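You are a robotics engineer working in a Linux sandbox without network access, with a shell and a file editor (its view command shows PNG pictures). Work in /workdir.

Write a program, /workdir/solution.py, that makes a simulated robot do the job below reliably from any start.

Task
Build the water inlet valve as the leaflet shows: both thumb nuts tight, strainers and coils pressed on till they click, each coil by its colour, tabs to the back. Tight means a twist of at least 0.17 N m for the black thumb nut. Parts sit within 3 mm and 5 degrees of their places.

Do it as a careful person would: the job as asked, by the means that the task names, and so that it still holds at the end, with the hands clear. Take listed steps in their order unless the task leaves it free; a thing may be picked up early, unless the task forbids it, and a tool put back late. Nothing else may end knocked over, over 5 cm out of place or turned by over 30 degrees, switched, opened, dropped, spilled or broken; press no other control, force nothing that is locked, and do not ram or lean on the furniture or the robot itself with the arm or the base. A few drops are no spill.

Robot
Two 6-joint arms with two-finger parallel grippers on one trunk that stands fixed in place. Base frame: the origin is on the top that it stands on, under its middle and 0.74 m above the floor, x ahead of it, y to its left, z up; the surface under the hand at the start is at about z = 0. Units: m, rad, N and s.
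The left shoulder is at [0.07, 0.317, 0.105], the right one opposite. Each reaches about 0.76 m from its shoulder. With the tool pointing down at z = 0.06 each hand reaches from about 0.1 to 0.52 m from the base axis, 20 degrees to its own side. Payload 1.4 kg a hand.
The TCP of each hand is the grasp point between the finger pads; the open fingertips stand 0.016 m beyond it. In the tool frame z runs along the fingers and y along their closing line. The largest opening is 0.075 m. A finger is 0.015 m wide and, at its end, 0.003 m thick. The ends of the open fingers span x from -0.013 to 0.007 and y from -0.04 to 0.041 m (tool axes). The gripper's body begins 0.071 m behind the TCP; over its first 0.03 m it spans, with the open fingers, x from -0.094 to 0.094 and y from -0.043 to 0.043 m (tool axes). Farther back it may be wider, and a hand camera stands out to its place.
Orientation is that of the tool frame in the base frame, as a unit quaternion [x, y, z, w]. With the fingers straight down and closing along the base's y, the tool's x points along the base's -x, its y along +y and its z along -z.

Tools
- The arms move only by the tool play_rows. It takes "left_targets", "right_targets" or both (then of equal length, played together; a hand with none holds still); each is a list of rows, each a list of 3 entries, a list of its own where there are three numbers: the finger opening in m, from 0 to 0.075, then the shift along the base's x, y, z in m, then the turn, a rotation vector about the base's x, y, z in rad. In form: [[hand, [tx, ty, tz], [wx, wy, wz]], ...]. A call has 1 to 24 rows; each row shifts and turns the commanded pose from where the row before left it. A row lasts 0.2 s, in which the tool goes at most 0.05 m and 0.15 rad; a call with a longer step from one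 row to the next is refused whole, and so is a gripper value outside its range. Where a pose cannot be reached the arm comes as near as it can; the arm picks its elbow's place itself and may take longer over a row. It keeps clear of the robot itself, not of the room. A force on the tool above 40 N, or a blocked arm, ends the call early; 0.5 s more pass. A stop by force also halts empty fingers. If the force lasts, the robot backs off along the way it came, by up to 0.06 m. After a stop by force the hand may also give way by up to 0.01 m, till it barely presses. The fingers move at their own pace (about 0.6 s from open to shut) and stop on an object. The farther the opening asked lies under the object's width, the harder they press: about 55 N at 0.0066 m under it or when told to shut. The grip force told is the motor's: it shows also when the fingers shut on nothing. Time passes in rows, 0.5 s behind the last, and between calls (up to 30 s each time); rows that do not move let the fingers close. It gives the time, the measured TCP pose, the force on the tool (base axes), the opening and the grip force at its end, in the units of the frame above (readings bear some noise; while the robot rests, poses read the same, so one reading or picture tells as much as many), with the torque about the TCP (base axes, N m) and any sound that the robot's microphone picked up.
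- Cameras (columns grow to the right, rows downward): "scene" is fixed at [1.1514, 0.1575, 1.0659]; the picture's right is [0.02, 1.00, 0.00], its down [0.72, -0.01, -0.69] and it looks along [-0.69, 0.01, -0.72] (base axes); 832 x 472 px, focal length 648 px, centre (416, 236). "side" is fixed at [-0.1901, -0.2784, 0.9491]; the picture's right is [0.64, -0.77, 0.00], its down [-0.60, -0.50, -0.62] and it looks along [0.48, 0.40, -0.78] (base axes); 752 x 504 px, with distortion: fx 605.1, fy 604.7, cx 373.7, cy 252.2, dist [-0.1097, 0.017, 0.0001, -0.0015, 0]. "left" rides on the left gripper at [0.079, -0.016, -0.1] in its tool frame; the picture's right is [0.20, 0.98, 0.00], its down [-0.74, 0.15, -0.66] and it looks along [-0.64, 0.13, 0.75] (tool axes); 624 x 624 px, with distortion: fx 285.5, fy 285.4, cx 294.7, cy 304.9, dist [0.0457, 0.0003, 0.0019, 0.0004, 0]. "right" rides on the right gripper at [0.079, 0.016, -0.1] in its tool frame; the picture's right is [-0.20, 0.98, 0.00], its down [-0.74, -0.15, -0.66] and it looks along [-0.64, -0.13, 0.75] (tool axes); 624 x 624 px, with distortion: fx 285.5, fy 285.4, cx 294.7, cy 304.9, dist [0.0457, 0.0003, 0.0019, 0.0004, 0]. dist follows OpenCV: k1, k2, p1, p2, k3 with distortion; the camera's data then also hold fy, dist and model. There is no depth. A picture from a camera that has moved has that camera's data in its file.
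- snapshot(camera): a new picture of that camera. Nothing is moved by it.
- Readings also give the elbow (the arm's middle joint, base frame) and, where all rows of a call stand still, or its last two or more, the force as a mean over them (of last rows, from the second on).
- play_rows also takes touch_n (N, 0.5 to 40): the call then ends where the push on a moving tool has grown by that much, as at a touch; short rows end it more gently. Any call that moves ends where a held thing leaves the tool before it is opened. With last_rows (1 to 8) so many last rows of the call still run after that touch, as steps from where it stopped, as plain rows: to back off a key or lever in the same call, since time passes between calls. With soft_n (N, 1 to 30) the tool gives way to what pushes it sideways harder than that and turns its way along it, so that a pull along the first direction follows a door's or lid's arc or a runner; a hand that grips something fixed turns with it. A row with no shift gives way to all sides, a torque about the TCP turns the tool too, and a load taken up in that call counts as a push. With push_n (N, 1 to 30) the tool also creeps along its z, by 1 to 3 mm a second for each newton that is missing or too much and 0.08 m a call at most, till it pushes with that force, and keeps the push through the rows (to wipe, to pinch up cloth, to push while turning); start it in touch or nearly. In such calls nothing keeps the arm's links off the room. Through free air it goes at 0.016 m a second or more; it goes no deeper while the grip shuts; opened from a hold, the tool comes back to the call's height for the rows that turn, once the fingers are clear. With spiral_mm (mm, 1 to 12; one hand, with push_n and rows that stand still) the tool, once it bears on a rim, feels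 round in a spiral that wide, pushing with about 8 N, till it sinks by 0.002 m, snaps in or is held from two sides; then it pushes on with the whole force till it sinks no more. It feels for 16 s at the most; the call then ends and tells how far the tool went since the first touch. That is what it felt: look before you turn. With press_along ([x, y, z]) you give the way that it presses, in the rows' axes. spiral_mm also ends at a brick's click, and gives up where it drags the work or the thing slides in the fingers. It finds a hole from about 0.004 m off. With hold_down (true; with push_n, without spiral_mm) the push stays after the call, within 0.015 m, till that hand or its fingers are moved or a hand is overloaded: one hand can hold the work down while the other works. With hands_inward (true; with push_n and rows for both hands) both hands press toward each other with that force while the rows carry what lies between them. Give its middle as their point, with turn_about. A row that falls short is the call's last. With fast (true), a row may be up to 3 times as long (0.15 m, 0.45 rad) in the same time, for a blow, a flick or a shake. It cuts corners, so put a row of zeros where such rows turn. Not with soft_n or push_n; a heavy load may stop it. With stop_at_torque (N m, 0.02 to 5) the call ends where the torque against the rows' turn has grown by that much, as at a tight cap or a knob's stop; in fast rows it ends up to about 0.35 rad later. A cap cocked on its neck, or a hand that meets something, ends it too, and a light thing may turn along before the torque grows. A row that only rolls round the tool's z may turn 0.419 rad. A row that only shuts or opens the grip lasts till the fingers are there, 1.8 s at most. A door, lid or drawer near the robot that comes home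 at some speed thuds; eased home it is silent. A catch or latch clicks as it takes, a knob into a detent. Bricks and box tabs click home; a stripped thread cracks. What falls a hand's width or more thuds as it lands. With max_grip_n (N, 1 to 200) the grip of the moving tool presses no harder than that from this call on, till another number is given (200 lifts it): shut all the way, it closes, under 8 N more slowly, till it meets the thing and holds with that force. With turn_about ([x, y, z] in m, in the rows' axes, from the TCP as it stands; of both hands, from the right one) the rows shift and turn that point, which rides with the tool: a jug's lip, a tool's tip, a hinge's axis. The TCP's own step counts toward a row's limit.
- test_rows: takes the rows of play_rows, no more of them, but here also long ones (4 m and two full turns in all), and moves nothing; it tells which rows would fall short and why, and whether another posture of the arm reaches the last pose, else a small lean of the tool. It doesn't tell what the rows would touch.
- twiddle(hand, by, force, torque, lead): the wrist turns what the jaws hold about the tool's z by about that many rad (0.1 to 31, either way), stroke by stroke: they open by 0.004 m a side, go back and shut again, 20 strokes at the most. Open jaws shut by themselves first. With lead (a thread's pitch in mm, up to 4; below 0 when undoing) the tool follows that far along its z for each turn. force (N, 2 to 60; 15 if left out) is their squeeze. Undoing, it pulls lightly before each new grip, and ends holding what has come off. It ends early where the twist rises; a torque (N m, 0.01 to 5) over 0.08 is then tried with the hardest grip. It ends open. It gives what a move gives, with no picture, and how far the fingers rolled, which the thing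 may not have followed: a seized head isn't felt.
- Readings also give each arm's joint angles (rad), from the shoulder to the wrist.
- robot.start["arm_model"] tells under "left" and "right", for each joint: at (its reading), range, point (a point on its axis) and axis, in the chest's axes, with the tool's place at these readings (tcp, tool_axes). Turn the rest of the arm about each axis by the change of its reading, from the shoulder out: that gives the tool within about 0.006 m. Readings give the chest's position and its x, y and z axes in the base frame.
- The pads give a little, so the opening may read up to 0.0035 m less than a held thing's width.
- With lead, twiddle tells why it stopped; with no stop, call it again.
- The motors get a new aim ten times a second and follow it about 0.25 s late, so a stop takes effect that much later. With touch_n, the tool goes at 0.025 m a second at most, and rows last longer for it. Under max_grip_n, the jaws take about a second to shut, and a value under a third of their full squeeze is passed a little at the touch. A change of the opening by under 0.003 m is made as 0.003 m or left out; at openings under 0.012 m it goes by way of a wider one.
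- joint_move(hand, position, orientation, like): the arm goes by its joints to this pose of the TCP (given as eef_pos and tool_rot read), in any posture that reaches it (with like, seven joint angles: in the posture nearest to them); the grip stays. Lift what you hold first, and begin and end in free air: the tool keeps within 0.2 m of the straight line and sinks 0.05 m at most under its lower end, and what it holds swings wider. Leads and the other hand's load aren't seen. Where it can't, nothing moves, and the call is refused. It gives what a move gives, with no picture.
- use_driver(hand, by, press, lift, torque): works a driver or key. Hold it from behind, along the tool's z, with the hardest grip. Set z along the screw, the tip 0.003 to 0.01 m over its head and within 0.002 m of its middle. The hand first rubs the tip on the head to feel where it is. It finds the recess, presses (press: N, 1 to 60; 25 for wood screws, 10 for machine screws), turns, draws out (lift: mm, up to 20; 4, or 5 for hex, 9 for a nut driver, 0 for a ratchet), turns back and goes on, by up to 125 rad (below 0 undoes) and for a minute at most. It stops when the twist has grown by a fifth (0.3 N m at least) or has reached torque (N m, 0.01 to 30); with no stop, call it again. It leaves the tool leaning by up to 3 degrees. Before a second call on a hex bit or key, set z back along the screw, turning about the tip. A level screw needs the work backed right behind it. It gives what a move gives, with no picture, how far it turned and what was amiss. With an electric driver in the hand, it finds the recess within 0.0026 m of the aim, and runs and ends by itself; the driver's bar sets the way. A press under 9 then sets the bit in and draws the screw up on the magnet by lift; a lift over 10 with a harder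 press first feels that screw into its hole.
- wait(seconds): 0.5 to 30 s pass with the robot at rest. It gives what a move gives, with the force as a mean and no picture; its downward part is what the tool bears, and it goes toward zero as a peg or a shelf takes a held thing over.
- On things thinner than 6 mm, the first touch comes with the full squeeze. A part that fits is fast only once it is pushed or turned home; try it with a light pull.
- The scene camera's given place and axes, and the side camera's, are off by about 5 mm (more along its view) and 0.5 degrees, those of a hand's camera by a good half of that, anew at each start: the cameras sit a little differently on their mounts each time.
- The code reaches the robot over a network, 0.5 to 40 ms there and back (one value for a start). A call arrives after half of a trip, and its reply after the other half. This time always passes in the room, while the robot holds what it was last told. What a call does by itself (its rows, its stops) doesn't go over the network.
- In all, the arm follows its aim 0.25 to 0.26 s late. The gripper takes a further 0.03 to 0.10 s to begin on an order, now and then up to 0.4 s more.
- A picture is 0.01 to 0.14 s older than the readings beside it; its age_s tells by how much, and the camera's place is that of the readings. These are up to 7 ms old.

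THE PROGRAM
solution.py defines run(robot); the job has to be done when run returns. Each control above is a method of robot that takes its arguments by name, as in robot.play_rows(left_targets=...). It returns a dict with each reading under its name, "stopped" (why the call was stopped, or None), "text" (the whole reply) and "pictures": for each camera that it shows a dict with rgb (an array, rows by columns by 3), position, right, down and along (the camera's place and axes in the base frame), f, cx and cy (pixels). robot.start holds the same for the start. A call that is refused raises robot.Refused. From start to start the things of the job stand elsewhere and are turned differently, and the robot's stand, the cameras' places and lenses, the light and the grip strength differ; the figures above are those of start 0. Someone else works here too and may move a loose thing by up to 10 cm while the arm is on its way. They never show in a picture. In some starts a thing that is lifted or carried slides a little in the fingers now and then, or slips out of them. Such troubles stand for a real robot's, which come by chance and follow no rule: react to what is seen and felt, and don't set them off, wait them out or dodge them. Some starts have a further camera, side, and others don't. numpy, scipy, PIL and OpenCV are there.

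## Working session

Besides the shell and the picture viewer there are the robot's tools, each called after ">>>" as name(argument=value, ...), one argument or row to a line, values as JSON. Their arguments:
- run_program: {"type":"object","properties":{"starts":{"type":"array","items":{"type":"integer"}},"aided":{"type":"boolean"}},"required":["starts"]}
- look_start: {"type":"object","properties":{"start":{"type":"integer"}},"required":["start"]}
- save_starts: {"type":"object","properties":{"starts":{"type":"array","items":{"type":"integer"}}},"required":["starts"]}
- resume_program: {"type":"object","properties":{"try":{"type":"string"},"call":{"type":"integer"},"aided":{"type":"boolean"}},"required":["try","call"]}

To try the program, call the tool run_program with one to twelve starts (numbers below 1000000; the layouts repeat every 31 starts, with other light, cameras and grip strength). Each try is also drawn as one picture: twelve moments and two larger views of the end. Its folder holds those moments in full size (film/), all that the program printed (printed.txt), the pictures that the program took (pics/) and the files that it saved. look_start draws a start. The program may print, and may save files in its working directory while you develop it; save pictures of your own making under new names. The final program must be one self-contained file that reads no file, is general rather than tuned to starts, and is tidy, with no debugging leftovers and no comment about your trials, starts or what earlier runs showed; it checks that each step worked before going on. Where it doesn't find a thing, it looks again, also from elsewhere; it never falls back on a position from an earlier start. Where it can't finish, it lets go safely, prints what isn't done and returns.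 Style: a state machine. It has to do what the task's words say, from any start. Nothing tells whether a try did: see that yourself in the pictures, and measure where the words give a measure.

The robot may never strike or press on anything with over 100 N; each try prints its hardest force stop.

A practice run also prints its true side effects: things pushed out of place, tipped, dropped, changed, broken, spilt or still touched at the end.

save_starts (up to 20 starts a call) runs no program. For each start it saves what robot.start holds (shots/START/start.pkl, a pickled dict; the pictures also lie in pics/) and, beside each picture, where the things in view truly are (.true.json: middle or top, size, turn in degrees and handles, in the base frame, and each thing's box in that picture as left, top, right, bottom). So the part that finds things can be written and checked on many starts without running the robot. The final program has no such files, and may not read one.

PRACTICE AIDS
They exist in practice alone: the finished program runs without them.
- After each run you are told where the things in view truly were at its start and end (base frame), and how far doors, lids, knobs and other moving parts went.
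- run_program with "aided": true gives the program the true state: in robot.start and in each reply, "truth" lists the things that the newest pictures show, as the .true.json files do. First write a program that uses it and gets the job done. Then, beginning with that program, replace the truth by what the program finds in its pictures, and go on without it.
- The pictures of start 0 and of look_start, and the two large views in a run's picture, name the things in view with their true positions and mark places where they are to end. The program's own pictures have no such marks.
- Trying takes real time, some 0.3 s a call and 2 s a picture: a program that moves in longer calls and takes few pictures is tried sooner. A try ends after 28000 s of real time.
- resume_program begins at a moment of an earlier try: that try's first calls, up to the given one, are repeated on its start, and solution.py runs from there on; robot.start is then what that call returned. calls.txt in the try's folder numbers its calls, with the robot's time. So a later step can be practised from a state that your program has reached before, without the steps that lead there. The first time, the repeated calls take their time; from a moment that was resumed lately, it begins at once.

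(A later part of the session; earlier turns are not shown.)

>>> run_program(
  starts=[310,311,312,313,316,322,325,335,339,332,314,315],
  aided=true,
)

```text
start 310: the program ran to its end; ended at 1716 s after 1182 calls; force stops 0; side effects: none; picture: runs/036_start310/film.png
truly, at the start (base frame, m): valve body middle [0.334, 0.183, 0.033], turned -162.0 degrees; diaphragm middle [0.167, 0.442, 0.007], turned 27.0 degrees; guide tube middle [0.326, 0.53, 0.027], turned -90.0 degrees; diaphragm middle [0.164, 0.538, 0.007], turned -103.0 degrees; guide tube middle [0.326, 0.46, 0.027], turned -90.0 degrees; diaphragm middle [0.256, 0.39, 0.011], turned -90.0 degrees; guide tube middle [0.326, 0.39, 0.027], turned -90.0 degrees; clamp plate middle [0.349, -0.1, 0.018], turned -89.0 degrees; black thumb nut middle [0.414, -0.039, 0.011], turned -89.0 degrees; strainer middle [0.396, 0.475, 0.013], turned -90.0 degrees; black thumb nut middle [0.416, -0.119, 0.011], turned -89.0 degrees; strainer middle [0.396, 0.405, 0.013], turned -90.0 degrees; red coil middle [0.254, -0.103, 0.019], turned -89.0 degrees; white coil middle [0.262, -0.185, 0.019], turned -142.0 degrees; blue coil middle [0.253, -0.031, 0.019], turned -89.0 degrees; seal tray middle [0.334, 0.46, 0.007], turned -90.0 degrees
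truly, at the end (base frame, m): valve body middle [0.334, 0.183, 0.033], turned -162.0 degrees; diaphragm middle [0.382, 0.184, 0.04], turned -121.0 degrees; guide tube middle [0.294, 0.156, 0.06], turned 154.0 degrees; diaphragm middle [0.295, 0.156, 0.04], turned 126.0 degrees; guide tube middle [0.338, 0.171, 0.06], turned 169.0 degrees; diaphragm middle [0.338, 0.17, 0.04], turned 169.0 degrees; guide tube middle [0.381, 0.185, 0.06], turned -174.0 degrees; clamp plate middle [0.337, 0.171, 0.053], turned 18.0 degrees; black thumb nut middle [0.422, 0.197, 0.061], turned 102.0 degrees; strainer middle [0.303, 0.204, 0.034], turned -101.0 degrees; black thumb nut middle [0.254, 0.143, 0.061], turned 136.0 degrees; strainer middle [0.346, 0.218, 0.034], turned -86.0 degrees; red coil middle [0.383, 0.181, 0.07], turned -161.0 degrees; white coil middle [0.339, 0.167, 0.07], turned -161.0 degrees; blue coil middle [0.295, 0.152, 0.07], turned -161.0 degrees; seal tray middle [0.334, 0.46, 0.007], turned -90.0 degrees
Setback: the guide tube at -46 mm does not go in.
Setback: the thumb nut is no longer where it was.
The valve is built.

start 311: the program ran to its end; ended at 1746 s after 1143 calls; force stops 0; side effects: none; picture: runs/036_start311/film.png
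truly, at the start (base frame, m): valve body middle [0.25, 0.189, 0.033], turned -158.0 degrees; diaphragm middle [0.108, 0.482, 0.007], turned -140.0 degrees; guide tube middle [0.326, 0.53, 0.027], turned -90.0 degrees; diaphragm middle [0.233, 0.564, 0.011], turned 136.0 degrees; guide tube middle [0.326, 0.46, 0.027], turned -90.0 degrees; diaphragm middle [0.256, 0.39, 0.011], turned -90.0 degrees; guide tube middle [0.326, 0.39, 0.027], turned -90.0 degrees; clamp plate middle [0.354, -0.1, 0.018], turned -90.0 degrees; black thumb nut middle [0.421, -0.04, 0.011], turned -90.0 degrees; strainer middle [0.396, 0.475, 0.013], turned -90.0 degrees; black thumb nut middle [0.421, -0.12, 0.011], turned -90.0 degrees; strainer middle [0.396, 0.405, 0.013], turned -90.0 degrees; red coil middle [0.26, -0.1, 0.019], turned -90.0 degrees; white coil middle [0.259, -0.209, 0.019], turned 111.0 degrees; blue coil middle [0.26, -0.028, 0.019], turned -90.0 degrees; valve leaflet middle [0.587, 0.201, 0.133], turned -91.0 degrees
truly, at the end (base frame, m): valve body middle [0.249, 0.189, 0.033], turned -158.0 degrees; diaphragm middle [0.297, 0.194, 0.04], turned 78.0 degrees; guide tube middle [0.211, 0.159, 0.06], turned 157.0 degrees; diaphragm middle [0.212, 0.159, 0.04], turned -22.0 degrees; guide tube middle [0.254, 0.177, 0.06], turned 172.0 degrees; diaphragm middle [0.254, 0.176, 0.04], turned 172.0 degrees; guide tube middle [0.297, 0.194, 0.06], turned -173.0 degrees; clamp plate middle [0.253, 0.177, 0.053], turned 22.0 degrees; black thumb nut middle [0.336, 0.209, 0.061], turned 120.0 degrees; strainer middle [0.217, 0.208, 0.034], turned -99.0 degrees; black thumb nut middle [0.173, 0.144, 0.061], turned -32.0 degrees; strainer middle [0.26, 0.225,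 0.034], turned -98.0 degrees; red coil middle [0.298, 0.19, 0.07], turned -158.0 degrees; white coil middle [0.256, 0.173, 0.07], turned -158.0 degrees; blue coil middle [0.213, 0.156, 0.07], turned -158.0 degrees; seal tray middle [0.334, 0.46, 0.007], turned -90.0 degrees
Setback: the clamp plate slipped out of the fingers.
Setback: the clamp plate slipped out of the fingers.
The valve is built.

start 312: the program ran to its end; ended at 1861 s after 1301 calls; force stops 0; side effects: none; picture: runs/036_start312/film.png
truly, at the start (base frame, m): valve body middle [0.261, -0.078, 0.033], turned 34.0 degrees; diaphragm middle [0.161, 0.357, 0.007], turned -80.0 degrees; guide tube middle [0.276, 0.28, 0.027], turned -90.0 degrees; diaphragm middle [0.208, 0.379, 0.007], turned 167.0 degrees; guide tube middle [0.276, 0.21, 0.027], turned -90.0 degrees; diaphragm middle [0.206, 0.14, 0.011], turned -90.0 degrees; guide tube middle [0.276, 0.14, 0.027], turned -90.0 degrees; clamp plate middle [0.304, -0.35, 0.018], turned -90.0 degrees; black thumb nut middle [0.371, -0.29, 0.011], turned -90.0 degrees; strainer middle [0.346, 0.225, 0.013], turned -90.0 degrees; black thumb nut middle [0.371, -0.37, 0.011], turned -90.0 degrees; strainer middle [0.346, 0.155, 0.013], turned -90.0 degrees; red coil middle [0.149, -0.4, 0.02], turned 150.0 degrees; white coil middle [0.222, -0.447, 0.019], turned -108.0 degrees; blue coil middle [0.21, -0.278, 0.019], turned -90.0 degrees; coil tray middle [0.284, -0.35, 0.008], turned -90.0 degrees
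truly, at the end (base frame, m): valve body middle [0.261, -0.077, 0.033], turned 34.0 degrees; diaphragm middle [0.253, -0.066, 0.04], turned -107.0 degrees; guide tube middle [0.292, -0.041, 0.06], turned -116.0 degrees; diaphragm middle [0.291, -0.04, 0.04], turned 83.0 degrees; guide tube middle [0.253, -0.065, 0.06], turned -102.0 degrees; diaphragm middle [0.215, -0.091, 0.04], turned -146.0 degrees; guide tube middle [0.215, -0.091, 0.06], turned -146.0 degrees; clamp plate middle [0.253, -0.066, 0.053], turned 33.0 degrees; black thumb nut middle [0.18, -0.114, 0.061], turned -78.0 degrees; strainer middle [0.296, -0.089, 0.034], turned 154.0 degrees; black thumb nut middle [0.327, -0.017, 0.061], turned -80.0 degrees; strainer middle [0.258, -0.114, 0.034], turned 152.0 degrees; red coil middle [0.209, -0.393, 0.02], turned -179.0 degrees; white coil middle [0.287, -0.231, 0.019], turned -42.0 degrees; blue coil middle [0.182, -0.22, 0.019], turned -42.0 degrees; coil tray middle [0.3, -0.281, 0.008], turned -59.0 degrees
Setback: the diaphragm is no longer where it was.
Setback: the red coil slipped out of the fingers.
Setback: the red coil slipped out of the fingers.
Setback: the red coil slipped out of the fingers.
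Setback: the red coil slipped out of the fingers.
Setback: the red coil slipped out of the fingers.
Setback: the red coil slipped out of the fingers.
Not done: red coil at -46 mm, white coil at +0 mm, blue coil at +46 mm.

start 313: the program ran to its end; ended at 1605 s after 1098 calls; force stops 0; side effects: none; picture: runs/036_start313/film.png
truly, at the start (base frame, m): valve body middle [0.323, 0.203, 0.033], turned -145.0 degrees; diaphragm middle [0.249, 0.568, 0.011], turned -16.0 degrees; guide tube middle [0.326, 0.53, 0.027], turned -90.0 degrees; diaphragm middle [0.105, 0.505, 0.007], turned 49.0 degrees; guide tube middle [0.326, 0.46, 0.027], turned -90.0 degrees; diaphragm middle [0.256, 0.39, 0.011], turned -90.0 degrees; guide tube middle [0.326, 0.39, 0.027], turned -90.0 degrees; clamp plate middle [0.354, -0.1, 0.018], turned -90.0 degrees; black thumb nut middle [0.421, -0.04, 0.011], turned -90.0 degrees; strainer middle [0.396, 0.475, 0.013], turned -90.0 degrees; black thumb nut middle [0.421, -0.12, 0.011], turned -90.0 degrees; strainer middle [0.396, 0.405, 0.013], turned -90.0 degrees; red coil middle [0.218, -0.11, 0.02], turned 106.0 degrees; white coil middle [0.269, -0.178, 0.019], turned 135.0 degrees; blue coil middle [0.259, -0.028, 0.019], turned -90.0 degrees; seal tray middle [0.334, 0.46, 0.007], turned -90.0 degrees
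truly, at the end (base frame, m): valve body middle [0.323, 0.203, 0.033], turned -144.0 degrees; diaphragm middle [0.293, 0.165, 0.04], turned -158.0 degrees; guide tube middle [0.293, 0.165, 0.06], turned 171.0 degrees; diaphragm middle [0.331, 0.191, 0.04], turned -95.0 degrees; guide tube middle [0.33, 0.191, 0.06], turned -173.0 degrees; diaphragm middle [0.368, 0.218, 0.04], turned -173.0 degrees; guide tube middle [0.368, 0.218, 0.06], turned -157.0 degrees; clamp plate middle [0.331, 0.191, 0.053], turned 36.0 degrees; black thumb nut middle [0.403, 0.243, 0.061], turned -63.0 degrees; strainer middle [0.287, 0.213, 0.034], turned -129.0 degrees; black thumb nut middle [0.259, 0.14, 0.061], turned -17.0 degrees; strainer middle [0.325, 0.24, 0.034], turned -69.0 degrees; red coil middle [0.37, 0.216, 0.07], turned -145.0 degrees; white coil middle [0.333, 0.189, 0.07], turned -144.0 degrees; blue coil middle [0.296, 0.162, 0.07], turned -144.0 degrees; seal tray middle [0.334, 0.46, 0.007], turned -90.0 degrees
The valve is built.

start 316: the program ran to its end; ended at 1655 s after 1095 calls; force stops 0; side effects: none; picture: runs/036_start316/film.png
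truly, at the start (base frame, m): valve body middle [0.303, 0.199, 0.033], turned -7.0 degrees; diaphragm middle [0.092, 0.518, 0.007], turned -26.0 degrees; guide tube middle [0.326, 0.53, 0.027], turned -90.0 degrees; diaphragm middle [0.108, 0.436, 0.007], turned 134.0 degrees; guide tube middle [0.326, 0.46, 0.027], turned -90.0 degrees; diaphragm middle [0.256, 0.39, 0.011], turned -90.0 degrees; guide tube middle [0.326, 0.39, 0.027], turned -90.0 degrees; clamp plate middle [0.354, -0.1, 0.018], turned -90.0 degrees; black thumb nut middle [0.421, -0.04, 0.011], turned -90.0 degrees; strainer middle [0.396, 0.475, 0.013], turned -90.0 degrees; black thumb nut middle [0.421, -0.12, 0.011], turned -90.0 degrees; strainer middle [0.396, 0.405, 0.013], turned -90.0 degrees; red coil middle [0.233, -0.113, 0.019], turned -20.0 degrees; white coil middle [0.221, -0.206, 0.019], turned 139.0 degrees; blue coil middle [0.26, -0.028, 0.019], turned -90.0 degrees; seal tray middle [0.334, 0.46, 0.007], turned -90.0 degrees
truly, at the end (base frame, m): valve body middle [0.303, 0.2, 0.033], turned -7.0 degrees; diaphragm middle [0.35, 0.209, 0.04], turned 164.0 degrees; guide tube middle [0.35, 0.209, 0.06], turned 129.0 degrees; diaphragm middle [0.259, 0.219, 0.04], turned -53.0 degrees; guide tube middle [0.304, 0.214, 0.06], turned 144.0 degrees; diaphragm middle [0.304, 0.214, 0.04], turned 145.0 degrees; guide tube middle [0.258, 0.219, 0.06], turned 160.0 degrees; clamp plate middle [0.304, 0.215, 0.053], turned -7.0 degrees; black thumb nut middle [0.217, 0.224, 0.061], turned 91.0 degrees; strainer middle [0.322, 0.168, 0.034], turned 177.0 degrees; black thumb nut middle [0.392, 0.204, 0.061], turned 163.0 degrees; strainer middle [0.277, 0.174, 0.034], turned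 99.0 degrees; red coil middle [0.259, 0.223, 0.07], turned -6.0 degrees; white coil middle [0.305, 0.217, 0.07], turned -7.0 degrees; blue coil middle [0.351, 0.212, 0.07], turned -6.0 degrees; seal tray middle [0.334, 0.46, 0.007], turned -90.0 degrees
Setback: the strainer is no longer where it was.
The valve is built.

start 322: the program ran to its end; ended at 1608 s after 992 calls; force stops 0; side effects: none; picture: runs/036_start322/film.png
truly, at the start (base frame, m): valve body middle [0.317, 0.175, 0.033], turned 16.0 degrees; diaphragm middle [0.245, 0.62, 0.007], turned -95.0 degrees; guide tube middle [0.326, 0.53, 0.027], turned -90.0 degrees; diaphragm middle [0.184, 0.598, 0.007], turned 75.0 degrees; guide tube middle [0.326, 0.46, 0.027], turned -90.0 degrees; diaphragm middle [0.256, 0.39, 0.011], turned -90.0 degrees; guide tube middle [0.326, 0.39, 0.027], turned -90.0 degrees; clamp plate middle [0.354, -0.1, 0.018], turned -90.0 degrees; black thumb nut middle [0.421, -0.04, 0.011], turned -90.0 degrees; strainer middle [0.396, 0.475, 0.013], turned -90.0 degrees; black thumb nut middle [0.421, -0.12, 0.011], turned -90.0 degrees; strainer middle [0.396, 0.405, 0.013], turned -90.0 degrees; red coil middle [0.272, -0.092, 0.019], turned 6.0 degrees; white coil middle [0.232, -0.166, 0.019], turned 96.0 degrees; blue coil middle [0.26, -0.028, 0.019], turned -90.0 degrees; seal tray middle [0.334, 0.46, 0.007], turned -90.0 degrees
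truly, at the end (base frame, m): valve body middle [0.317, 0.175, 0.033], turned 16.0 degrees; diaphragm middle [0.356, 0.201, 0.04], turned 130.0 degrees; guide tube middle [0.268, 0.176, 0.06], turned 151.0 degrees; diaphragm middle [0.313, 0.189, 0.04], turned -135.0 degrees; guide tube middle [0.326, 0.46, 0.027], turned -90.0 degrees; diaphragm middle [0.269, 0.176, 0.04], turned 165.0 degrees; guide tube middle [0.312, 0.189, 0.06], turned -179.0 degrees; clamp plate middle [0.354, -0.1, 0.018], turned -90.0 degrees; black thumb nut middle [0.421, -0.04, 0.011], turned -90.0 degrees; strainer middle [0.396, 0.475, 0.013], turned -90.0 degrees; black thumb nut middle [0.421, -0.12, 0.011], turned -90.0 degrees; strainer middle [0.396, 0.405, 0.013], turned -90.0 degrees; red coil middle [0.272, -0.092, 0.019], turned 6.0 degrees; white coil middle [0.232, -0.166, 0.019], turned 96.0 degrees; blue coil middle [0.26, -0.028, 0.019], turned -90.0 degrees; seal tray middle [0.334, 0.46, 0.007], turned -90.0 degrees
Setback: no guide tube is to be seen.
Setback: no guide tube is to be seen.
Setback: no guide tube is to be seen.
Setback: no guide tube is to be seen.
Setback: no guide tube is to be seen.
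Setback: no guide tube is to be seen.
Setback: no guide tube is to be seen.
Not done: guide tube at +46 mm, clamp plate at +0 mm, thumb nut at -88 mm, thumb nut at +88 mm, strainer at -23 mm, strainer at +23 mm, red coil at -46 mm, white coil at +0 mm, blue coil at +46 mm.

start 325: the program ran to its end; ended at 1976 s after 1540 calls; force stops 0; side effects: none; picture: runs/036_start325/film.png
truly, at the start (base frame, m): valve body middle [0.239, -0.077, 0.033], turned -23.0 degrees; diaphragm middle [0.201, 0.254, 0.011], turned -110.0 degrees; guide tube middle [0.276, 0.28, 0.027], turned -90.0 degrees; diaphragm middle [0.013, 0.169, 0.007], turned -59.0 degrees; guide tube middle [0.276, 0.21, 0.027], turned -90.0 degrees; diaphragm middle [0.206, 0.14, 0.011], turned -90.0 degrees; guide tube middle [0.276, 0.14, 0.027], turned -90.0 degrees; clamp plate middle [0.304, -0.35, 0.018], turned -90.0 degrees; black thumb nut middle [0.371, -0.29, 0.011], turned -90.0 degrees; strainer middle [0.346, 0.225, 0.013], turned -90.0 degrees; black thumb nut middle [0.371, -0.37, 0.011], turned -90.0 degrees; strainer middle [0.346, 0.155, 0.013], turned -90.0 degrees; red coil middle [0.21, -0.35, 0.019], turned -90.0 degrees; white coil middle [0.169, -0.453, 0.02], turned 35.0 degrees; blue coil middle [0.21, -0.278, 0.019], turned -90.0 degrees; coil tray middle [0.284, -0.35, 0.008], turned -90.0 degrees
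truly, at the end (base frame, m): valve body middle [0.239, -0.077, 0.033], turned -23.0 degrees; diaphragm middle [0.286, -0.082, 0.04], turned -153.0 degrees; diaphragm middle [0.244, -0.064, 0.04], turned 172.0 degrees; guide tube middle [0.244, -0.064, 0.06], turned -174.0 degrees; diaphragm middle [0.202, -0.046, 0.04], turned 171.0 degrees; guide tube middle [0.202, -0.046, 0.06], turned 157.0 degrees; clamp plate middle [0.243, -0.064, 0.053], turned -23.0 degrees; black thumb nut middle [0.163, -0.029, 0.061], turned -135.0 degrees; strainer middle [0.248, -0.112, 0.034], turned -142.0 degrees; black thumb nut middle [0.325, -0.098, 0.061], turned 42.0 degrees; strainer middle [0.206, -0.094, 0.034], turned -142.0 degrees; red coil middle [0.203, -0.042, 0.07], turned -24.0 degrees; white coil middle [0.246, -0.06, 0.07], turned -23.0 degrees; blue coil middle [0.288, -0.079, 0.07], turned -24.0 degrees; coil tray middle [0.284, -0.35, 0.008], turned -90.0 degrees; seal tray middle [0.284, 0.21, 0.007], turned -90.0 degrees
Setback: the diaphragm is no longer where it was.
The valve is built.

start 335: the program ran to its end; ended at 1912 s after 1302 calls; force stops 0; side effects: none; picture: runs/036_start335/film.png
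truly, at the start (base frame, m): valve body middle [0.324, 0.231, 0.033], turned -3.0 degrees; diaphragm middle [0.128, 0.411, 0.007], turned 5.0 degrees; guide tube middle [0.326, 0.53, 0.027], turned -90.0 degrees; diaphragm middle [0.262, 0.526, 0.011], turned 175.0 degrees; guide tube middle [0.326, 0.46, 0.027], turned -90.0 degrees; diaphragm middle [0.256, 0.39, 0.011], turned -90.0 degrees; guide tube middle [0.326, 0.39, 0.027], turned -90.0 degrees; clamp plate middle [0.354, -0.1, 0.018], turned -90.0 degrees; black thumb nut middle [0.421, -0.04, 0.011], turned -90.0 degrees; strainer middle [0.396, 0.475, 0.013], turned -90.0 degrees; black thumb nut middle [0.421, -0.12, 0.011], turned -90.0 degrees; strainer middle [0.396, 0.405, 0.013], turned -90.0 degrees; red coil middle [0.272, -0.092, 0.019], turned -141.0 degrees; white coil middle [0.261, -0.19, 0.019], turned 24.0 degrees; blue coil middle [0.26, -0.028, 0.019], turned -90.0 degrees; coil tray middle [0.334, -0.1, 0.008], turned -90.0 degrees
truly, at the end (base frame, m): valve body middle [0.324, 0.231, 0.033], turned -3.0 degrees; guide tube middle [0.371, 0.242, 0.06], turned 132.0 degrees; diaphragm middle [0.371, 0.243, 0.04], turned 42.0 degrees; guide tube middle [0.325, 0.245, 0.06], turned 148.0 degrees; diaphragm middle [0.325, 0.245, 0.04], turned 147.0 degrees; guide tube middle [0.279, 0.248, 0.06], turned 163.0 degrees; clamp plate middle [0.324, 0.245, 0.053], turned -3.0 degrees; black thumb nut middle [0.237, 0.25, 0.061], turned 94.0 degrees; strainer middle [0.345, 0.201, 0.034], turned 88.0 degrees; black thumb nut middle [0.413, 0.24, 0.061], turned 166.0 degrees; strainer middle [0.299, 0.203, 0.034], turned 88.0 degrees; red coil middle [0.279, 0.251, 0.07], turned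 -3.0 degrees; white coil middle [0.325, 0.249, 0.07], turned -3.0 degrees; blue coil middle [0.371, 0.246, 0.07], turned -3.0 degrees; seal tray middle [0.334, 0.46, 0.007], turned -90.0 degrees; coil tray middle [0.334, -0.1, 0.008], turned -90.0 degrees
Setback: the diaphragm is no longer where it was.
The valve is built.

start 339: the program ran to its end; ended at 1879 s after 1322 calls; force stops 0; side effects: none; picture: runs/036_start339/film.png
truly, at the start (base frame, m): valve body middle [0.331, 0.211, 0.033], turned -8.0 degrees; diaphragm middle [0.254, 0.468, 0.011], turned -46.0 degrees; guide tube middle [0.326, 0.53, 0.027], turned -90.0 degrees; diaphragm middle [0.08, 0.472, 0.007], turned -30.0 degrees; guide tube middle [0.326, 0.46, 0.027], turned -90.0 degrees; diaphragm middle [0.256, 0.39, 0.011], turned -90.0 degrees; guide tube middle [0.326, 0.39, 0.027], turned -90.0 degrees; clamp plate middle [0.354, -0.1, 0.018], turned -90.0 degrees; black thumb nut middle [0.421, -0.04, 0.011], turned -90.0 degrees; strainer middle [0.396, 0.475, 0.013], turned -90.0 degrees; black thumb nut middle [0.421, -0.12, 0.011], turned -90.0 degrees; strainer middle [0.396, 0.405, 0.013], turned -90.0 degrees; red coil middle [0.267, -0.1, 0.019], turned -10.0 degrees; white coil middle [0.262, -0.185, 0.019], turned 116.0 degrees; blue coil middle [0.26, -0.028, 0.019], turned -90.0 degrees; seal tray middle [0.334, 0.46, 0.007], turned -90.0 degrees
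truly, at the end (base frame, m): valve body middle [0.331, 0.211, 0.033], turned -8.0 degrees; diaphragm middle [0.378, 0.218, 0.04], turned 172.0 degrees; guide tube middle [0.379, 0.218, 0.06], turned 127.0 degrees; diaphragm middle [0.288, 0.231, 0.04], turned 158.0 degrees; guide tube middle [0.333, 0.224, 0.06], turned 142.0 degrees; diaphragm middle [0.334, 0.225, 0.04], turned 157.0 degrees; guide tube middle [0.288, 0.231, 0.06], turned 158.0 degrees; clamp plate middle [0.333, 0.224, 0.053], turned -8.0 degrees; black thumb nut middle [0.246, 0.237, 0.061], turned 89.0 degrees; strainer middle [0.35, 0.179, 0.034], turned 84.0 degrees; black thumb nut middle [0.42, 0.212, 0.061], turned -149.0 degrees; strainer middle [0.304, 0.185, 0.034], turned 83.0 degrees; red coil middle [0.288, 0.235, 0.07], turned -8.0 degrees; white coil middle [0.334, 0.228, 0.07], turned -8.0 degrees; blue coil middle [0.379, 0.221, 0.07], turned -7.0 degrees; seal tray middle [0.334, 0.46, 0.007], turned -90.0 degrees
Setback: the guide tube at +46 mm does not go in.
Setback: the thumb nut is no longer where it was.
The valve is built.

start 332: the program ran to its end; ended at 1627 s after 1145 calls; force stops 0; side effects: none; picture: runs/036_start332/film.png
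truly, at the start (base frame, m): valve body middle [0.337, 0.205, 0.033], turned 27.0 degrees; diaphragm middle [0.1, 0.484, 0.007], turned -49.0 degrees; guide tube middle [0.326, 0.53, 0.027], turned -90.0 degrees; diaphragm middle [0.256, 0.531, 0.011], turned -20.0 degrees; guide tube middle [0.326, 0.46, 0.027], turned -90.0 degrees; diaphragm middle [0.256, 0.39, 0.011], turned -90.0 degrees; guide tube middle [0.326, 0.39, 0.027], turned -90.0 degrees; clamp plate middle [0.354, -0.1, 0.018], turned -90.0 degrees; black thumb nut middle [0.421, -0.04, 0.011], turned -90.0 degrees; strainer middle [0.396, 0.475, 0.013], turned -90.0 degrees; black thumb nut middle [0.421, -0.12, 0.011], turned -90.0 degrees; strainer middle [0.396, 0.405, 0.013], turned -90.0 degrees; red coil middle [0.267, -0.119, 0.019], turned 164.0 degrees; white coil middle [0.22, -0.197, 0.019], turned 21.0 degrees; blue coil middle [0.26, -0.028, 0.019], turned -90.0 degrees; valve leaflet middle [0.58, 0.18, 0.133], turned -90.0 degrees
truly, at the end (base frame, m): valve body middle [0.337, 0.205, 0.033], turned 27.0 degrees; diaphragm middle [0.29, 0.197, 0.04], turned 174.0 degrees; guide tube middle [0.372, 0.239, 0.06], turned 163.0 degrees; diaphragm middle [0.372, 0.239, 0.04], turned -143.0 degrees; guide tube middle [0.331, 0.218, 0.06], turned 177.0 degrees; diaphragm middle [0.331, 0.217, 0.04], turned 177.0 degrees; guide tube middle [0.29, 0.197, 0.06], turned -167.0 degrees; clamp plate middle [0.331, 0.218, 0.053], turned 27.0 degrees; black thumb nut middle [0.253, 0.178, 0.061], turned 120.0 degrees; strainer middle [0.371, 0.19, 0.034], turned 118.0 degrees; black thumb nut middle [0.409, 0.258, 0.061], turned -42.0 degrees; strainer middle [0.33, 0.169, 0.034],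 turned 117.0 degrees; red coil middle [0.288, 0.2, 0.07], turned 27.0 degrees; white coil middle [0.329, 0.221, 0.07], turned 27.0 degrees; blue coil middle [0.37, 0.242, 0.07], turned 27.0 degrees; seal tray middle [0.334, 0.46, 0.007], turned -90.0 degrees
The valve is built.

start 314: the program ran to its end; ended at 1761 s after 1348 calls; force stops 0; side effects: none; picture: runs/036_start314/film.png
truly, at the start (base frame, m): valve body middle [0.271, 0.192, 0.033], turned 5.0 degrees; diaphragm middle [0.137, 0.639, 0.007], turned 152.0 degrees; guide tube middle [0.326, 0.53, 0.027], turned -90.0 degrees; diaphragm middle [0.238, 0.548, 0.011], turned -157.0 degrees; guide tube middle [0.326, 0.46, 0.027], turned -90.0 degrees; diaphragm middle [0.256, 0.39, 0.011], turned -90.0 degrees; guide tube middle [0.326, 0.39, 0.027], turned -90.0 degrees; clamp plate middle [0.354, -0.1, 0.018], turned -90.0 degrees; black thumb nut middle [0.421, -0.04, 0.011], turned -90.0 degrees; strainer middle [0.396, 0.475, 0.013], turned -90.0 degrees; black thumb nut middle [0.421, -0.12, 0.011], turned -90.0 degrees; strainer middle [0.396, 0.405, 0.013], turned -90.0 degrees; red coil middle [0.228, -0.091, 0.019], turned -60.0 degrees; white coil middle [0.247, -0.151, 0.019], turned 116.0 degrees; blue coil middle [0.26, -0.028, 0.019], turned -90.0 degrees; seal tray middle [0.334, 0.46, 0.007], turned -90.0 degrees
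truly, at the end (base frame, m): valve body middle [0.271, 0.193, 0.033], turned 5.0 degrees; diaphragm middle [0.315, 0.212, 0.04], turned -8.0 degrees; guide tube middle [0.315, 0.211, 0.06], turned 141.0 degrees; diaphragm middle [0.269, 0.207, 0.04], turned 74.0 degrees; guide tube middle [0.269, 0.207, 0.06], turned 157.0 degrees; diaphragm middle [0.223, 0.202, 0.04], turned 156.0 degrees; guide tube middle [0.223, 0.202, 0.06], turned 171.0 degrees; clamp plate middle [0.269, 0.206, 0.053], turned 5.0 degrees; black thumb nut middle [0.182, 0.198, 0.061], turned 97.0 degrees; strainer middle [0.296, 0.166, 0.034], turned 97.0 degrees; black thumb nut middle [0.357, 0.215, 0.061], turned -50.0 degrees; strainer middle [0.251, 0.162, 0.034], turned 96.0 degrees; red coil middle [0.223, 0.206, 0.07], turned 6.0 degrees; white coil middle [0.269, 0.21, 0.07], turned 6.0 degrees; blue coil middle [0.315, 0.214, 0.07], turned 6.0 degrees; seal tray middle [0.334, 0.46, 0.007], turned -90.0 degrees
Setback: the blue coil slipped out of the fingers.
The valve is built.

start 315: the program ran to its end; ended at 1713 s after 1169 calls; force stops 0; side effects: none; picture: runs/036_start315/film.png
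truly, at the start (base frame, m): valve body middle [0.253, 0.169, 0.033], turned -21.0 degrees; diaphragm middle [0.145, 0.628, 0.007], turned 139.0 degrees; guide tube middle [0.326, 0.53, 0.027], turned -90.0 degrees; diaphragm middle [0.257, 0.551, 0.011], turned 29.0 degrees; guide tube middle [0.326, 0.46, 0.027], turned -90.0 degrees; diaphragm middle [0.256, 0.39, 0.011], turned -90.0 degrees; guide tube middle [0.326, 0.39, 0.027], turned -90.0 degrees; clamp plate middle [0.354, -0.1, 0.018], turned -90.0 degrees; black thumb nut middle [0.421, -0.04, 0.011], turned -90.0 degrees; strainer middle [0.396, 0.475, 0.013], turned -90.0 degrees; black thumb nut middle [0.421, -0.12, 0.011], turned -90.0 degrees; strainer middle [0.396, 0.405, 0.013], turned -90.0 degrees; red coil middle [0.251, -0.084, 0.019], turned 123.0 degrees; white coil middle [0.217, -0.183, 0.02], turned 147.0 degrees; blue coil middle [0.259, -0.028, 0.019], turned -90.0 degrees; valve leaflet middle [0.592, 0.195, 0.133], turned -90.0 degrees
truly, at the end (base frame, m): valve body middle [0.253, 0.169, 0.033], turned -21.0 degrees; diaphragm middle [0.301, 0.166, 0.04], turned -48.0 degrees; guide tube middle [0.3, 0.165, 0.06], turned 113.0 degrees; diaphragm middle [0.258, 0.181, 0.04], turned -143.0 degrees; guide tube middle [0.257, 0.182, 0.06], turned 129.0 degrees; diaphragm middle [0.215, 0.198, 0.04], turned 129.0 degrees; guide tube middle [0.215, 0.199, 0.06], turned 144.0 degrees; clamp plate middle [0.257, 0.181, 0.053], turned -21.0 degrees; black thumb nut middle [0.176, 0.214, 0.061], turned 56.0 degrees; strainer middle [0.264, 0.133, 0.034], turned 69.0 degrees; black thumb nut middle [0.34, 0.15, 0.061], turned -77.0 degrees; strainer middle [0.221, 0.15, 0.034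], turned 70.0 degrees; red coil middle [0.216, 0.202, 0.07], turned -21.0 degrees; white coil middle [0.259, 0.185, 0.07], turned -21.0 degrees; blue coil middle [0.302, 0.168, 0.07], turned -21.0 degrees; seal tray middle [0.334, 0.46, 0.007], turned -90.0 degrees
The valve is built.
```

```bash
cd /workdir && grep -n -E "=====|SETBACK|TAKEN|HELD|TRAYS|FALLEN|SLID|stopped" runs/036_start312/log.txt | sed -n '/red coil/,$p' | cut -c1-230 | head -50
```

```text
433:===== red coil at -46 mm call 1119 t 1603.5 wall 2227 right part [ 160.84 -400.51    6.33] heading 90 lean 0 cost 0.84 place None
438: TAKEN gap 0.0312 held [-0.99  0.42 29.09] tilt 2.2
439: HELD 140 [-1.65  0.32 29.72] by [-0.66 -0.09  0.62] [ 0.47 -1.36 -0.22]
440:   [1134 t=1629.2] play_rows {} stopped in row 24 (right hand): the held thing left the tool; the commanded pose is now the measured one ['stopped in row 24 (right hand): the held thing left the tool; the commanded pose is now
441:SETBACK in insert: the red coil slipped out of the fingers [call 1134 pic 140] 
444:FALLEN [] TRUE [('red coil', 2, [0.206, -0.391, 0.02])]
445:===== red coil at -46 mm call 1153 t 1643.6 wall 2296 right part [ 212.87 -390.64    7.55] heading 90 lean 0 cost 0.14 place None
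450: TAKEN gap 0.0312 held [-0.15  0.49 29.55] tilt 1.9
451: HELD 145 [-0.49  0.41 29.74] by [-0.34 -0.08  0.19] [ 0.58 -1.79 -0.17]
452:   [1166 t=1675.2] play_rows {} stopped in row 20 (right hand): the held thing left the tool; the commanded pose is now the measured one ['stopped in row 20 (right hand): the held thing left the tool; the commanded pose is now
453:SETBACK in insert: the red coil slipped out of the fingers [call 1166 pic 145] 
456:FALLEN [] TRUE [('red coil', 2, [0.207, -0.394, 0.02])]
457:===== red coil at -46 mm call 1186 t 1691.6 wall 2366 right part [ 215.88 -392.21    2.44] heading 90 lean 0 cost 0.13 place None
462: TAKEN gap 0.0312 held [ 0.44  0.41 30.76] tilt 1.7
463: HELD 150 [ 0.02  0.4  30.52] by [-0.42 -0.   -0.24] [ 0.52 -2.11  0.22]
464:   [1199 t=1720.5] play_rows {} stopped in row 20 (right hand): the held thing left the tool; the commanded pose is now the measured one ['stopped in row 20 (right hand): the held thing left the tool; the commanded pose is now
465:SETBACK in insert: the red coil slipped out of the fingers [call 1199 pic 150] 
468:FALLEN [] TRUE [('red coil', 2, [0.208, -0.393, 0.02])]
469:===== red coil at -46 mm call 1219 t 1736.8 wall 2433 right part [ 218.47 -392.8     7.39] heading 90 lean 0 cost 0.13 place None
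474: TAKEN gap 0.0312 held [-0.31  0.39 29.74] tilt 1.7
475: HELD 155 [-0.84  0.36 29.92] by [-0.54 -0.03  0.19] [ 0.54 -1.93 -0.2 ]
476:   [1232 t=1765.5] play_rows {} stopped in row 20 (right hand): the held thing left the tool; the commanded pose is now the measured one ['stopped in row 20 (right hand): the held thing left the tool; the commanded pose is now
477:SETBACK in insert: the red coil slipped out of the fingers [call 1232 pic 155] 
480:FALLEN [] TRUE [('red coil', 2, [0.209, -0.392, 0.02])]
481:===== red coil at -46 mm call 1251 t 1781.2 wall 2496 right part [ 217.29 -390.64    2.35] heading 90 lean 0 cost 0.13 place None
486: TAKEN gap 0.0308 held [ 0.04  0.23 30.89] tilt 1.7
487: HELD 160 [-0.44  0.32 30.96] by [-0.47  0.09  0.07] [ 0.17 -1.96 -0.07]
488:   [1264 t=1810.6] play_rows {} stopped in row 20 (right hand): the held thing left the tool; the commanded pose is now the measured one ['stopped in row 20 (right hand): the held thing left the tool; the commanded pose is now
489:SETBACK in insert: the red coil slipped out of the fingers [call 1264 pic 160] 
492:FALLEN [] TRUE [('red coil', 2, [0.209, -0.391, 0.02])]
493:===== red coil at -46 mm call 1283 t 1824.1 wall 2560 right part [ 215.82 -391.15    5.88] heading 90 lean 0 cost 0.13 place None
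498: TAKEN gap 0.0312 held [-0.3   0.46 30.2 ] tilt 1.6
499: HELD 165 [-0.68  0.44 30.24] by [-0.39 -0.01  0.04] [ 0.54 -1.44 -0.03]
500:   [1295 t=1852.6] play_rows {} stopped in row 20 (right hand): the held thing left the tool; the commanded pose is now the measured one ['stopped in row 20 (right hand): the held thing left the tool; the commanded pose is now
501:SETBACK in insert: the red coil slipped out of the fingers [call 1295 pic 165] 
```

```bash
cd /workdir && grep -E "=====|SETBACK|TRAYS|FALLEN|SURVEYED|CALIB" runs/036_start322/log.txt | cut -c1-160 | head -24; grep PARTS runs/036_start322/log.txt | head -2 | cut -c1-900; cat src/e_search.py
```

```text
SURVEYED 20 20
CALIBRATED left [-0.   -1.11  0.91  4.67 -1.79 -1.87] [-0.   -0.   -2.37] [292.86 171.59   0.  ]
CALIBRATED right [ 0.   -0.82  0.23 -1.17 -1.13  0.39] [-24.13  -5.6    0.16] [316.11 178.77   0.  ]
TRAYS [([310.0, -102.0], 0), ([310.0, 454.0], 0)]
SURVEYED 48 18
TRAYS [([306.0, -102.0], 0), ([312.0, 458.0], 0)]
FALLEN [] TRUE [('diaphragm', 0, [0.245, 0.62, 0.007]), ('diaphragm', 0, [0.184, 0.598, 0.007]), ('diaphragm', 0, [0.256, 0.39, 0.011])]
===== diaphragm at -46 mm call 226 t 347.3 wall 360 left part [234.16 386.62   4.86] heading 30 lean 0 cost 0.01 place None
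===== diaphragm at +0 mm call 256 t 406.2 wall 398 left part [162.21 595.31   1.99] heading 135 lean 0 cost 0.15 place None
===== diaphragm at +46 mm call 300 t 465.3 wall 458 left part [226.12 618.15   2.01] heading 60 lean 0 cost 0.00 place None
===== guide tube at -46 mm call 331 t 507.0 wall 504 left part [303.29 526.77   3.04] heading 45 lean 0 cost 0.01 place None
SETBACK in choose: no guide tube is to be seen [call 373 pic 80] 
SURVEYED 98 18
TRAYS [([310.0, -108.0], 0), ([312.0, 458.0], 88)]
FALLEN [] TRUE [('guide tube', 0, [0.268, 0.176, 0.06]), ('guide tube', 0, [0.326, 0.46, 0.027]), ('guide tube', 0, [0.326, 0.39, 0.027])]
===== guide tube at +0 mm call 468 t 697.1 wall 715 left part [302.72 388.33   3.64] heading 15 lean 0 cost 0.01 place None
SETBACK in choose: no guide tube is to be seen [call 495 pic 107] 
SURVEYED 126 19
TRAYS [([306.0, -104.0], 0), ([314.0, 454.0], 0)]
FALLEN [] TRUE [('guide tube', 0, [0.268, 0.176, 0.06]), ('guide tube', 0, [0.326, 0.46, 0.027]), ('guide tube', 0, [0.312, 0.189, 0.06])]
SETBACK in choose: no guide tube is to be seen [call 590 pic 129] 
SURVEYED 149 20
TRAYS [([310.0, -102.0], 0), ([310.0, 460.0], 0)]
FALLEN [] TRUE [('guide tube', 0, [0.268, 0.176, 0.06]), ('guide tube', 0, [0.326, 0.46, 0.027]), ('guide tube', 0, [0.312, 0.189, 0.06])]
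PARTS [('white coil', [213.0, -170.0, 4.0], 96), ('thumb nut', [398.0, -125.0, 3.0], 0), ('blue coil', [234.0, -31.0, 2.0], -91), ('red coil', [249.0, -99.0, 4.0], 6), ('diaphragm', [165.0, 599.0, 4.0], 0), ('strainer', [374.0, 472.0, 4.0], 0), ('thumb nut', [398.0, -45.0, 3.0], 0), ('diaphragm', [232.0, 388.0, 4.0], 0), ('clamp plate', [332.0, -104.0, 14.0], 90), ('diaphragm', [223.0, 618.0, 2.0], 0), ('strainer', [373.0, 402.0, 4.0], 0)]
PARTS [('thumb nut', [399.0, -126.0, 3.0], 0), ('strainer', [374.0, 402.0, 3.0], 0), ('diaphragm', [234.0, 387.0, 5.0], 0), ('blue coil', [232.0, -32.0, 4.0], -89), ('red coil', [248.0, -99.0, 3.0], 6), ('strainer', [375.0, 471.0, 4.0], 0), ('thumb nut', [399.0, -46.0, 3.0], 0), ('diaphragm', [162.0, 595.0, 2.0], 0), ('diaphragm', [226.0, 618.0, 2.0], 0), ('clamp plate', [331.0, -105.0, 14.0], 90), ('white coil', [213.0, -171.0, 5.0], 90), ('guide tube', [303.0, 527.0, 3.0], 0)]


# ------------------------------------------------------------------------------ finding things

TABLE = np.array([[-0.02, -0.76], [0.465, 0.76]])  # where things may stand; the leaflet is beyond it


class Overhead:
    """A view's edges, redrawn as from straight above with a pixel to the millimetre."""

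    LEVEL, HALF = 15 * MM, 300

    def __init__(self, view):
        self.view, self.eye = view, view.camera[:3, 3]
        grid = np.mgrid[-self.HALF:self.HALF, -self.HALF:self.HALF, 0:1][..., 0].transpose(1, 2, 0) * MM
        points = grid + [*self.eye[:2], self.LEVEL]
        pixels = view.project(points)
        seen = view.sees(pixels) & ((points - self.eye) @ view.camera[:3, 2] > 0.05)
        seen = cv2.erode(seen.astype(np.float32), np.ones((3, 3)))
        maps = [edges * seen for edges in edge_maps(view.sample(pixels), 0.9)] + [seen]
        self.maps = [np.rint(255 * image).astype(np.uint8) for image in maps]

    def layer(self, height, corner, size, cell):
        """The edge maps, and last what is seen at all, on a level grid at that height."""
        gain = (self.eye[2] - self.LEVEL) / (self.eye[2] - height) / MM
        row, column = (corner - self.eye[:2]) * gain + self.HALF
        warp = np.array([[cell * gain, 0, column], [0, cell * gain, row]])
        spread = np.ones((2 * int(cell / MM / 1.5) + 1,) * 2)
        return np.array([cv2.warpAffine(cv2.dilate(image, spread), warp, (int(size[1]), int(size[0])),
                                        flags=cv2.INTER_LINEAR | cv2.WARP_INVERSE_MAP)
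                         for image in self.maps], np.float32) / 255


def seek(overheads, shape, yaws, cell, floor=0.0, least=0.0, count=12):
    """Where the edges that a shape shows from above lie best on those seen: (score, pose), the best first."""
    shown = ~shape.hides(shape.points, UP)
    points, tangents = shape.points[shown], shape.tangents[shown]
    eyes = np.array([overhead.eye[:2] for overhead in overheads])
    corner = np.maximum(eyes.min(0) - 0.27, TABLE[0])
    rows, columns = size = ((np.minimum(eyes.max(0) + 0.27, TABLE[1]) - corner) / cell).astype(int)
    pad = int(np.linalg.norm(points[:, :2], axis=1).max() / cell) + 2
    heights = np.round(points[:, 2] / cell) * cell
    layers = {}
    for height in set(heights):
        total = sum(overhead.layer(height + floor, corner - pad * cell, size + 2 * pad, cell) for overhead in overheads)
        layers[height] = total[:8] / np.maximum(total[8], 1)
    best, best_yaw = np.zeros((2, rows, columns), np.float32)
    for yaw in yaws:
        vote, turn = np.zeros_like(best), rot(UP * yaw).T
        steps = np.rint((points @ turn)[:, :2] / cell).astype(int) + pad
        for (i, j), k, height in zip(steps, direction_bins((tangents @ turn)[:, :2] * [1, -1]), heights):
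            vote += layers[height][k, i:i + rows, j:j + columns]
        best_yaw[vote > best] = yaw
        best = np.maximum(best, vote)
    best, found = best / len(points), []
    while len(found) < count and best.max() > least:
        i, j = np.unravel_index(best.argmax(), best.shape)
        found.append((best[i, j], standing([*(corner + cell * np.array([i, j])), floor], float(best_yaw[i, j]))))
        cv2.circle(best, (int(j), int(i)), max(pad, int(0.02 / cell)), 0, -1)
    return found


def overheads(views):
    return [Overhead(view) for view in views]


def find_trays(views, bench):
    floor = np.mgrid[-0.12:0.121:0.02, -0.12:0.121:0.02, 0:1].reshape(3, -1).T
    found = seek(overheads(views), TRAY, np.arange(60) * 1.5 * DEG, 2 * MM, least=0.15, count=6)
    return [T for _, T in found if not any(bench.over_valve(point) for point in apply(T, floor))][:2]


def ring_colour(view, shape, T, *rings):
    """The colour of level circles on a shape, each given by its height and radius in millimetres."""
    points = np.array([(radius * np.cos(angle), radius * np.sin(angle), height)
                       for height, radius in rings for angle in ALL_ROUND]) * MM
    pixels = view.project(apply(T, points))
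    shown = view.sees(pixels) & ~shape.hides(points, apply(inv(T), view.camera[:3, 3]))
    return np.median(view.sample(pixels[None])[0][shown], 0) + 1 if shown.any() else np.full(3, np.nan)


def is_grey(rgb):
    return np.ptp(rgb) < 0.25 * rgb.max()


def is_green(rgb):
    return rgb[1] > rgb[0] + 25 and rgb[1] > rgb[2] + 12


def coil_of(rgb, ground):
    red, _, blue = rgb
    return RED if red > blue + 35 else BLUE if blue > red + 45 else WHITE if rgb.mean() > ground else None


def recognise(view, kind, T):
    """Which kind of part the colours tell of, where the outline of that kind was found; or None."""
    colour = lambda height, radius, x=0: ring_colour(view, kind.shape, T @ pose(None, [x * MM, 0, 0]), (height, radius))
    if kind.fallen:
        right = has_its_colour(view, kind, T)
    elif kind is DIAPHRAGM:
        right = colour(13.5, 2.5).min() > 1.9 * colour(3.1, 11).max()
    elif kind is TUBE:
        right = is_grey(colour(13.9, 11)) and colour(13.9, 11).mean() > 0.7 * colour(0, 23).mean()
    elif kind is NUT:
        right = is_grey(colour(13, 7.5)) and colour(13, 7.5).mean() < 0.8 * colour(0, 23).mean()
    elif kind is STRAINER:
        right = is_green(colour(17.5, 10.8))
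    elif kind is PLATE:
        right = sum(colour(4, 2, x).mean() < 0.85 * colour(4, 11, x).mean() for x in BOWLS) >= 2
    else:
        right = colour(29, 2.5).mean() < 0.65 * colour(29, 9).mean()
        kind = coil_of(colour(28.7, 14), colour(0, 26).mean())
    return kind if right else None


def has_its_colour(view, kind, T):
    """Whether the widest drum of a fallen part has the colour of its kind."""
    z0, z1, radius = widest_drum(kind.shape.shape) / MM
    rgb = ring_colour(view, kind.shape.shape, T @ kind.shape.lie,
                      (z0, radius - 1.7), ((z0 + z1) / 2, radius), (z1, radius - 1.7))
    ground = ring_colour(view, kind.shape, T, (0, 26)).mean()
    if kind.name == STRAINER.name:
        return is_green(rgb)
    if kind.name in (DIAPHRAGM.name, NUT.name):
        return is_grey(rgb) and rgb.mean() < 0.75 * ground
    if kind.name in (TUBE.name, WHITE.name):
        return is_grey(rgb) and rgb.mean() > 0.45 * ground
    return not is_grey(rgb) and rgb.argmax() == (0 if kind.name == RED.name else 2) and rgb[1] < 0.8 * rgb.max()


def refine(view, kind, guess, turns=(0,)):
    """The fit of a loose part's outline close to the guess."""
    guess = snap(view, kind.shape, [stepped(guess, [0, 0, turn, 0, 0, 0]) for turn in turns], 8 if kind is PLATE else 3)
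    doubt = [0.7 * DEG, 0.7 * DEG, 1e-4 if kind.grips is None else 10 * DEG, 3 * MM, 3 * MM, 2 * MM]
    return fit(view, kind.shape, guess, doubt, widths=(3, 2, 1.5, 1, 1) if kind is PLATE else (2, 1.5, 1, 1))


def slant(view, point):
    return apart(view.camera[:3, 3], point) / view.camera[2, 3]


def identify(view, kind, guess):
    """A part of that shape near the guess: (how well it is seen, its kind, its pose), or None."""
    found = refine(view, kind, guess, (0,) if kind.grips is None or kind is PLATE else ALL_ROUND)
    kind = recognise(view, kind, found.pose) if found.quality > 0.55 else None
    if kind is None:
        return None
    corners = apply(found.pose, np.vstack(kind.shape.hulls()))
    around = np.vstack([corners, 2 * found.pose[:3, 3] * [1, 1, 0] + corners * [-1, -1, 1]])
    unseen = 1 - view.sees(view.project(around)).mean()
    return found.quality - 0.8 * unseen - 0.1 * slant(view, found.pose[:3, 3]), kind, found.pose


def find_parts(views, bench, lost=None):
    """The upright loose parts that the views show; only those of the name lost may be on the valve."""
    tops = overheads(views)
    plates = [(PLATE, guess) for floor in ((2, 16, 35, 51, 83) if lost == PLATE.name else (2, 16))
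              for _, guess in seek(tops, PLATE.shape, np.arange(90) * 2 * DEG, 2 * MM, floor * MM, 0.22, 3)]
    sightings = []
    for top in tops:
        guesses = [(kind, bench.grounded(top.view, guess)) for kind in (DIAPHRAGM, TUBE, NUT, STRAINER, RED)
                   for _, guess in seek([top], kind.shape, [0], MM, 3 * MM, 0.16)]
        sightings += [identify(top.view, kind, guess) for kind, guess in guesses + plates if bench.has_room(kind, guess)]
    parts = []
    for merit, kind, T in sorted(filter(None, sightings), key=lambda sighting: -sighting[0]):
        if (merit > 0.45 and bench.lacks(kind, parts) and not any(part.covers(T[:3, 3]) for part in parts)
                and (kind.name == lost or not bench.over_valve(T[:3, 3], 5 * MM))):
            parts.append(Part(kind, T))
    return parts


def lumps(view, bench):
    """Spots on the table or the valve's base where the view shows edges of all directions close together."""
    maps = [cv2.GaussianBlur(edges[80:-80, 80:-80], (0, 0), 11) for edges in padded_edge_maps(view)]
    lumpiness, spots = np.prod(maps, 0) ** (1 / 8), []
    while len(spots) < 22 and lumpiness.max() > 0.012:
        pixel = cv2.minMaxLoc(lumpiness)[3]
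        cv2.circle(lumpiness, pixel, 26, 0, -1)
        place = bench.grounded(view, standing(view.at_height(pixel, 15 * MM) - UP * 12 * MM))
        spot = place[:3, 3]
        on_table = spot[0] < bench.far and np.linalg.norm(bench.ground() - spot, axis=1).min() < 0.11
        if (on_table and slant(view, spot) < 1.4 and bench.has_room(NUT, place)
                and all(apart(spot, foot) > 0.075 for foot in [(0, 0)] + [arm.base for arm in bench.arms])):
            spots.append(spot)
    return spots


def fallen_sightings(view, bench, name):
    for spot, kind in product(lumps(view, bench), [kind for kind in FALLEN if kind.name == name]):
        guesses = [standing(spot, yaw) for yaw in ((0,) if kind.grips is None else ALL_ROUND)]
        guess = snap(view, kind.shape, guesses, 20)
        if bench.has_room(kind, guess):
            yield identify(view, kind, guess)


def support(views, part):
    """How many more of a part's outline points than by chance lie on edges, in all the views."""
    kind = copy(part.kind)
    kind.shape = Tipped(kind.shape, np.eye(4))
    fits = [refine(view, kind, part.pose) for view in views if slant(view, part.position) < 1.4]
    return sum(found.count * max(0.0, found.quality - 0.45) for found in fits)


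def with_fallen(parts, views, bench, name):
    """The parts, and those of that name which have fallen over; one may have passed for upright."""
    sightings = [sighting for view in views for sighting in fallen_sightings(view, bench, name) if sighting]
    fallen = [Part(kind, T) for merit, kind, T in sightings if merit > 0.2]
    supports = {part: support(views, part) for part in parts + fallen}
    for part in sorted(fallen, key=supports.get, reverse=True):
        others = [other for other in parts if not other.covers(part.position)]
        rivals = [supports[other] for other in parts if other not in others]
        if supports[part] > 1.1 * max(rivals + [11]) and bench.lacks(part.kind, others):
            parts = others + [part]
    return parts
```

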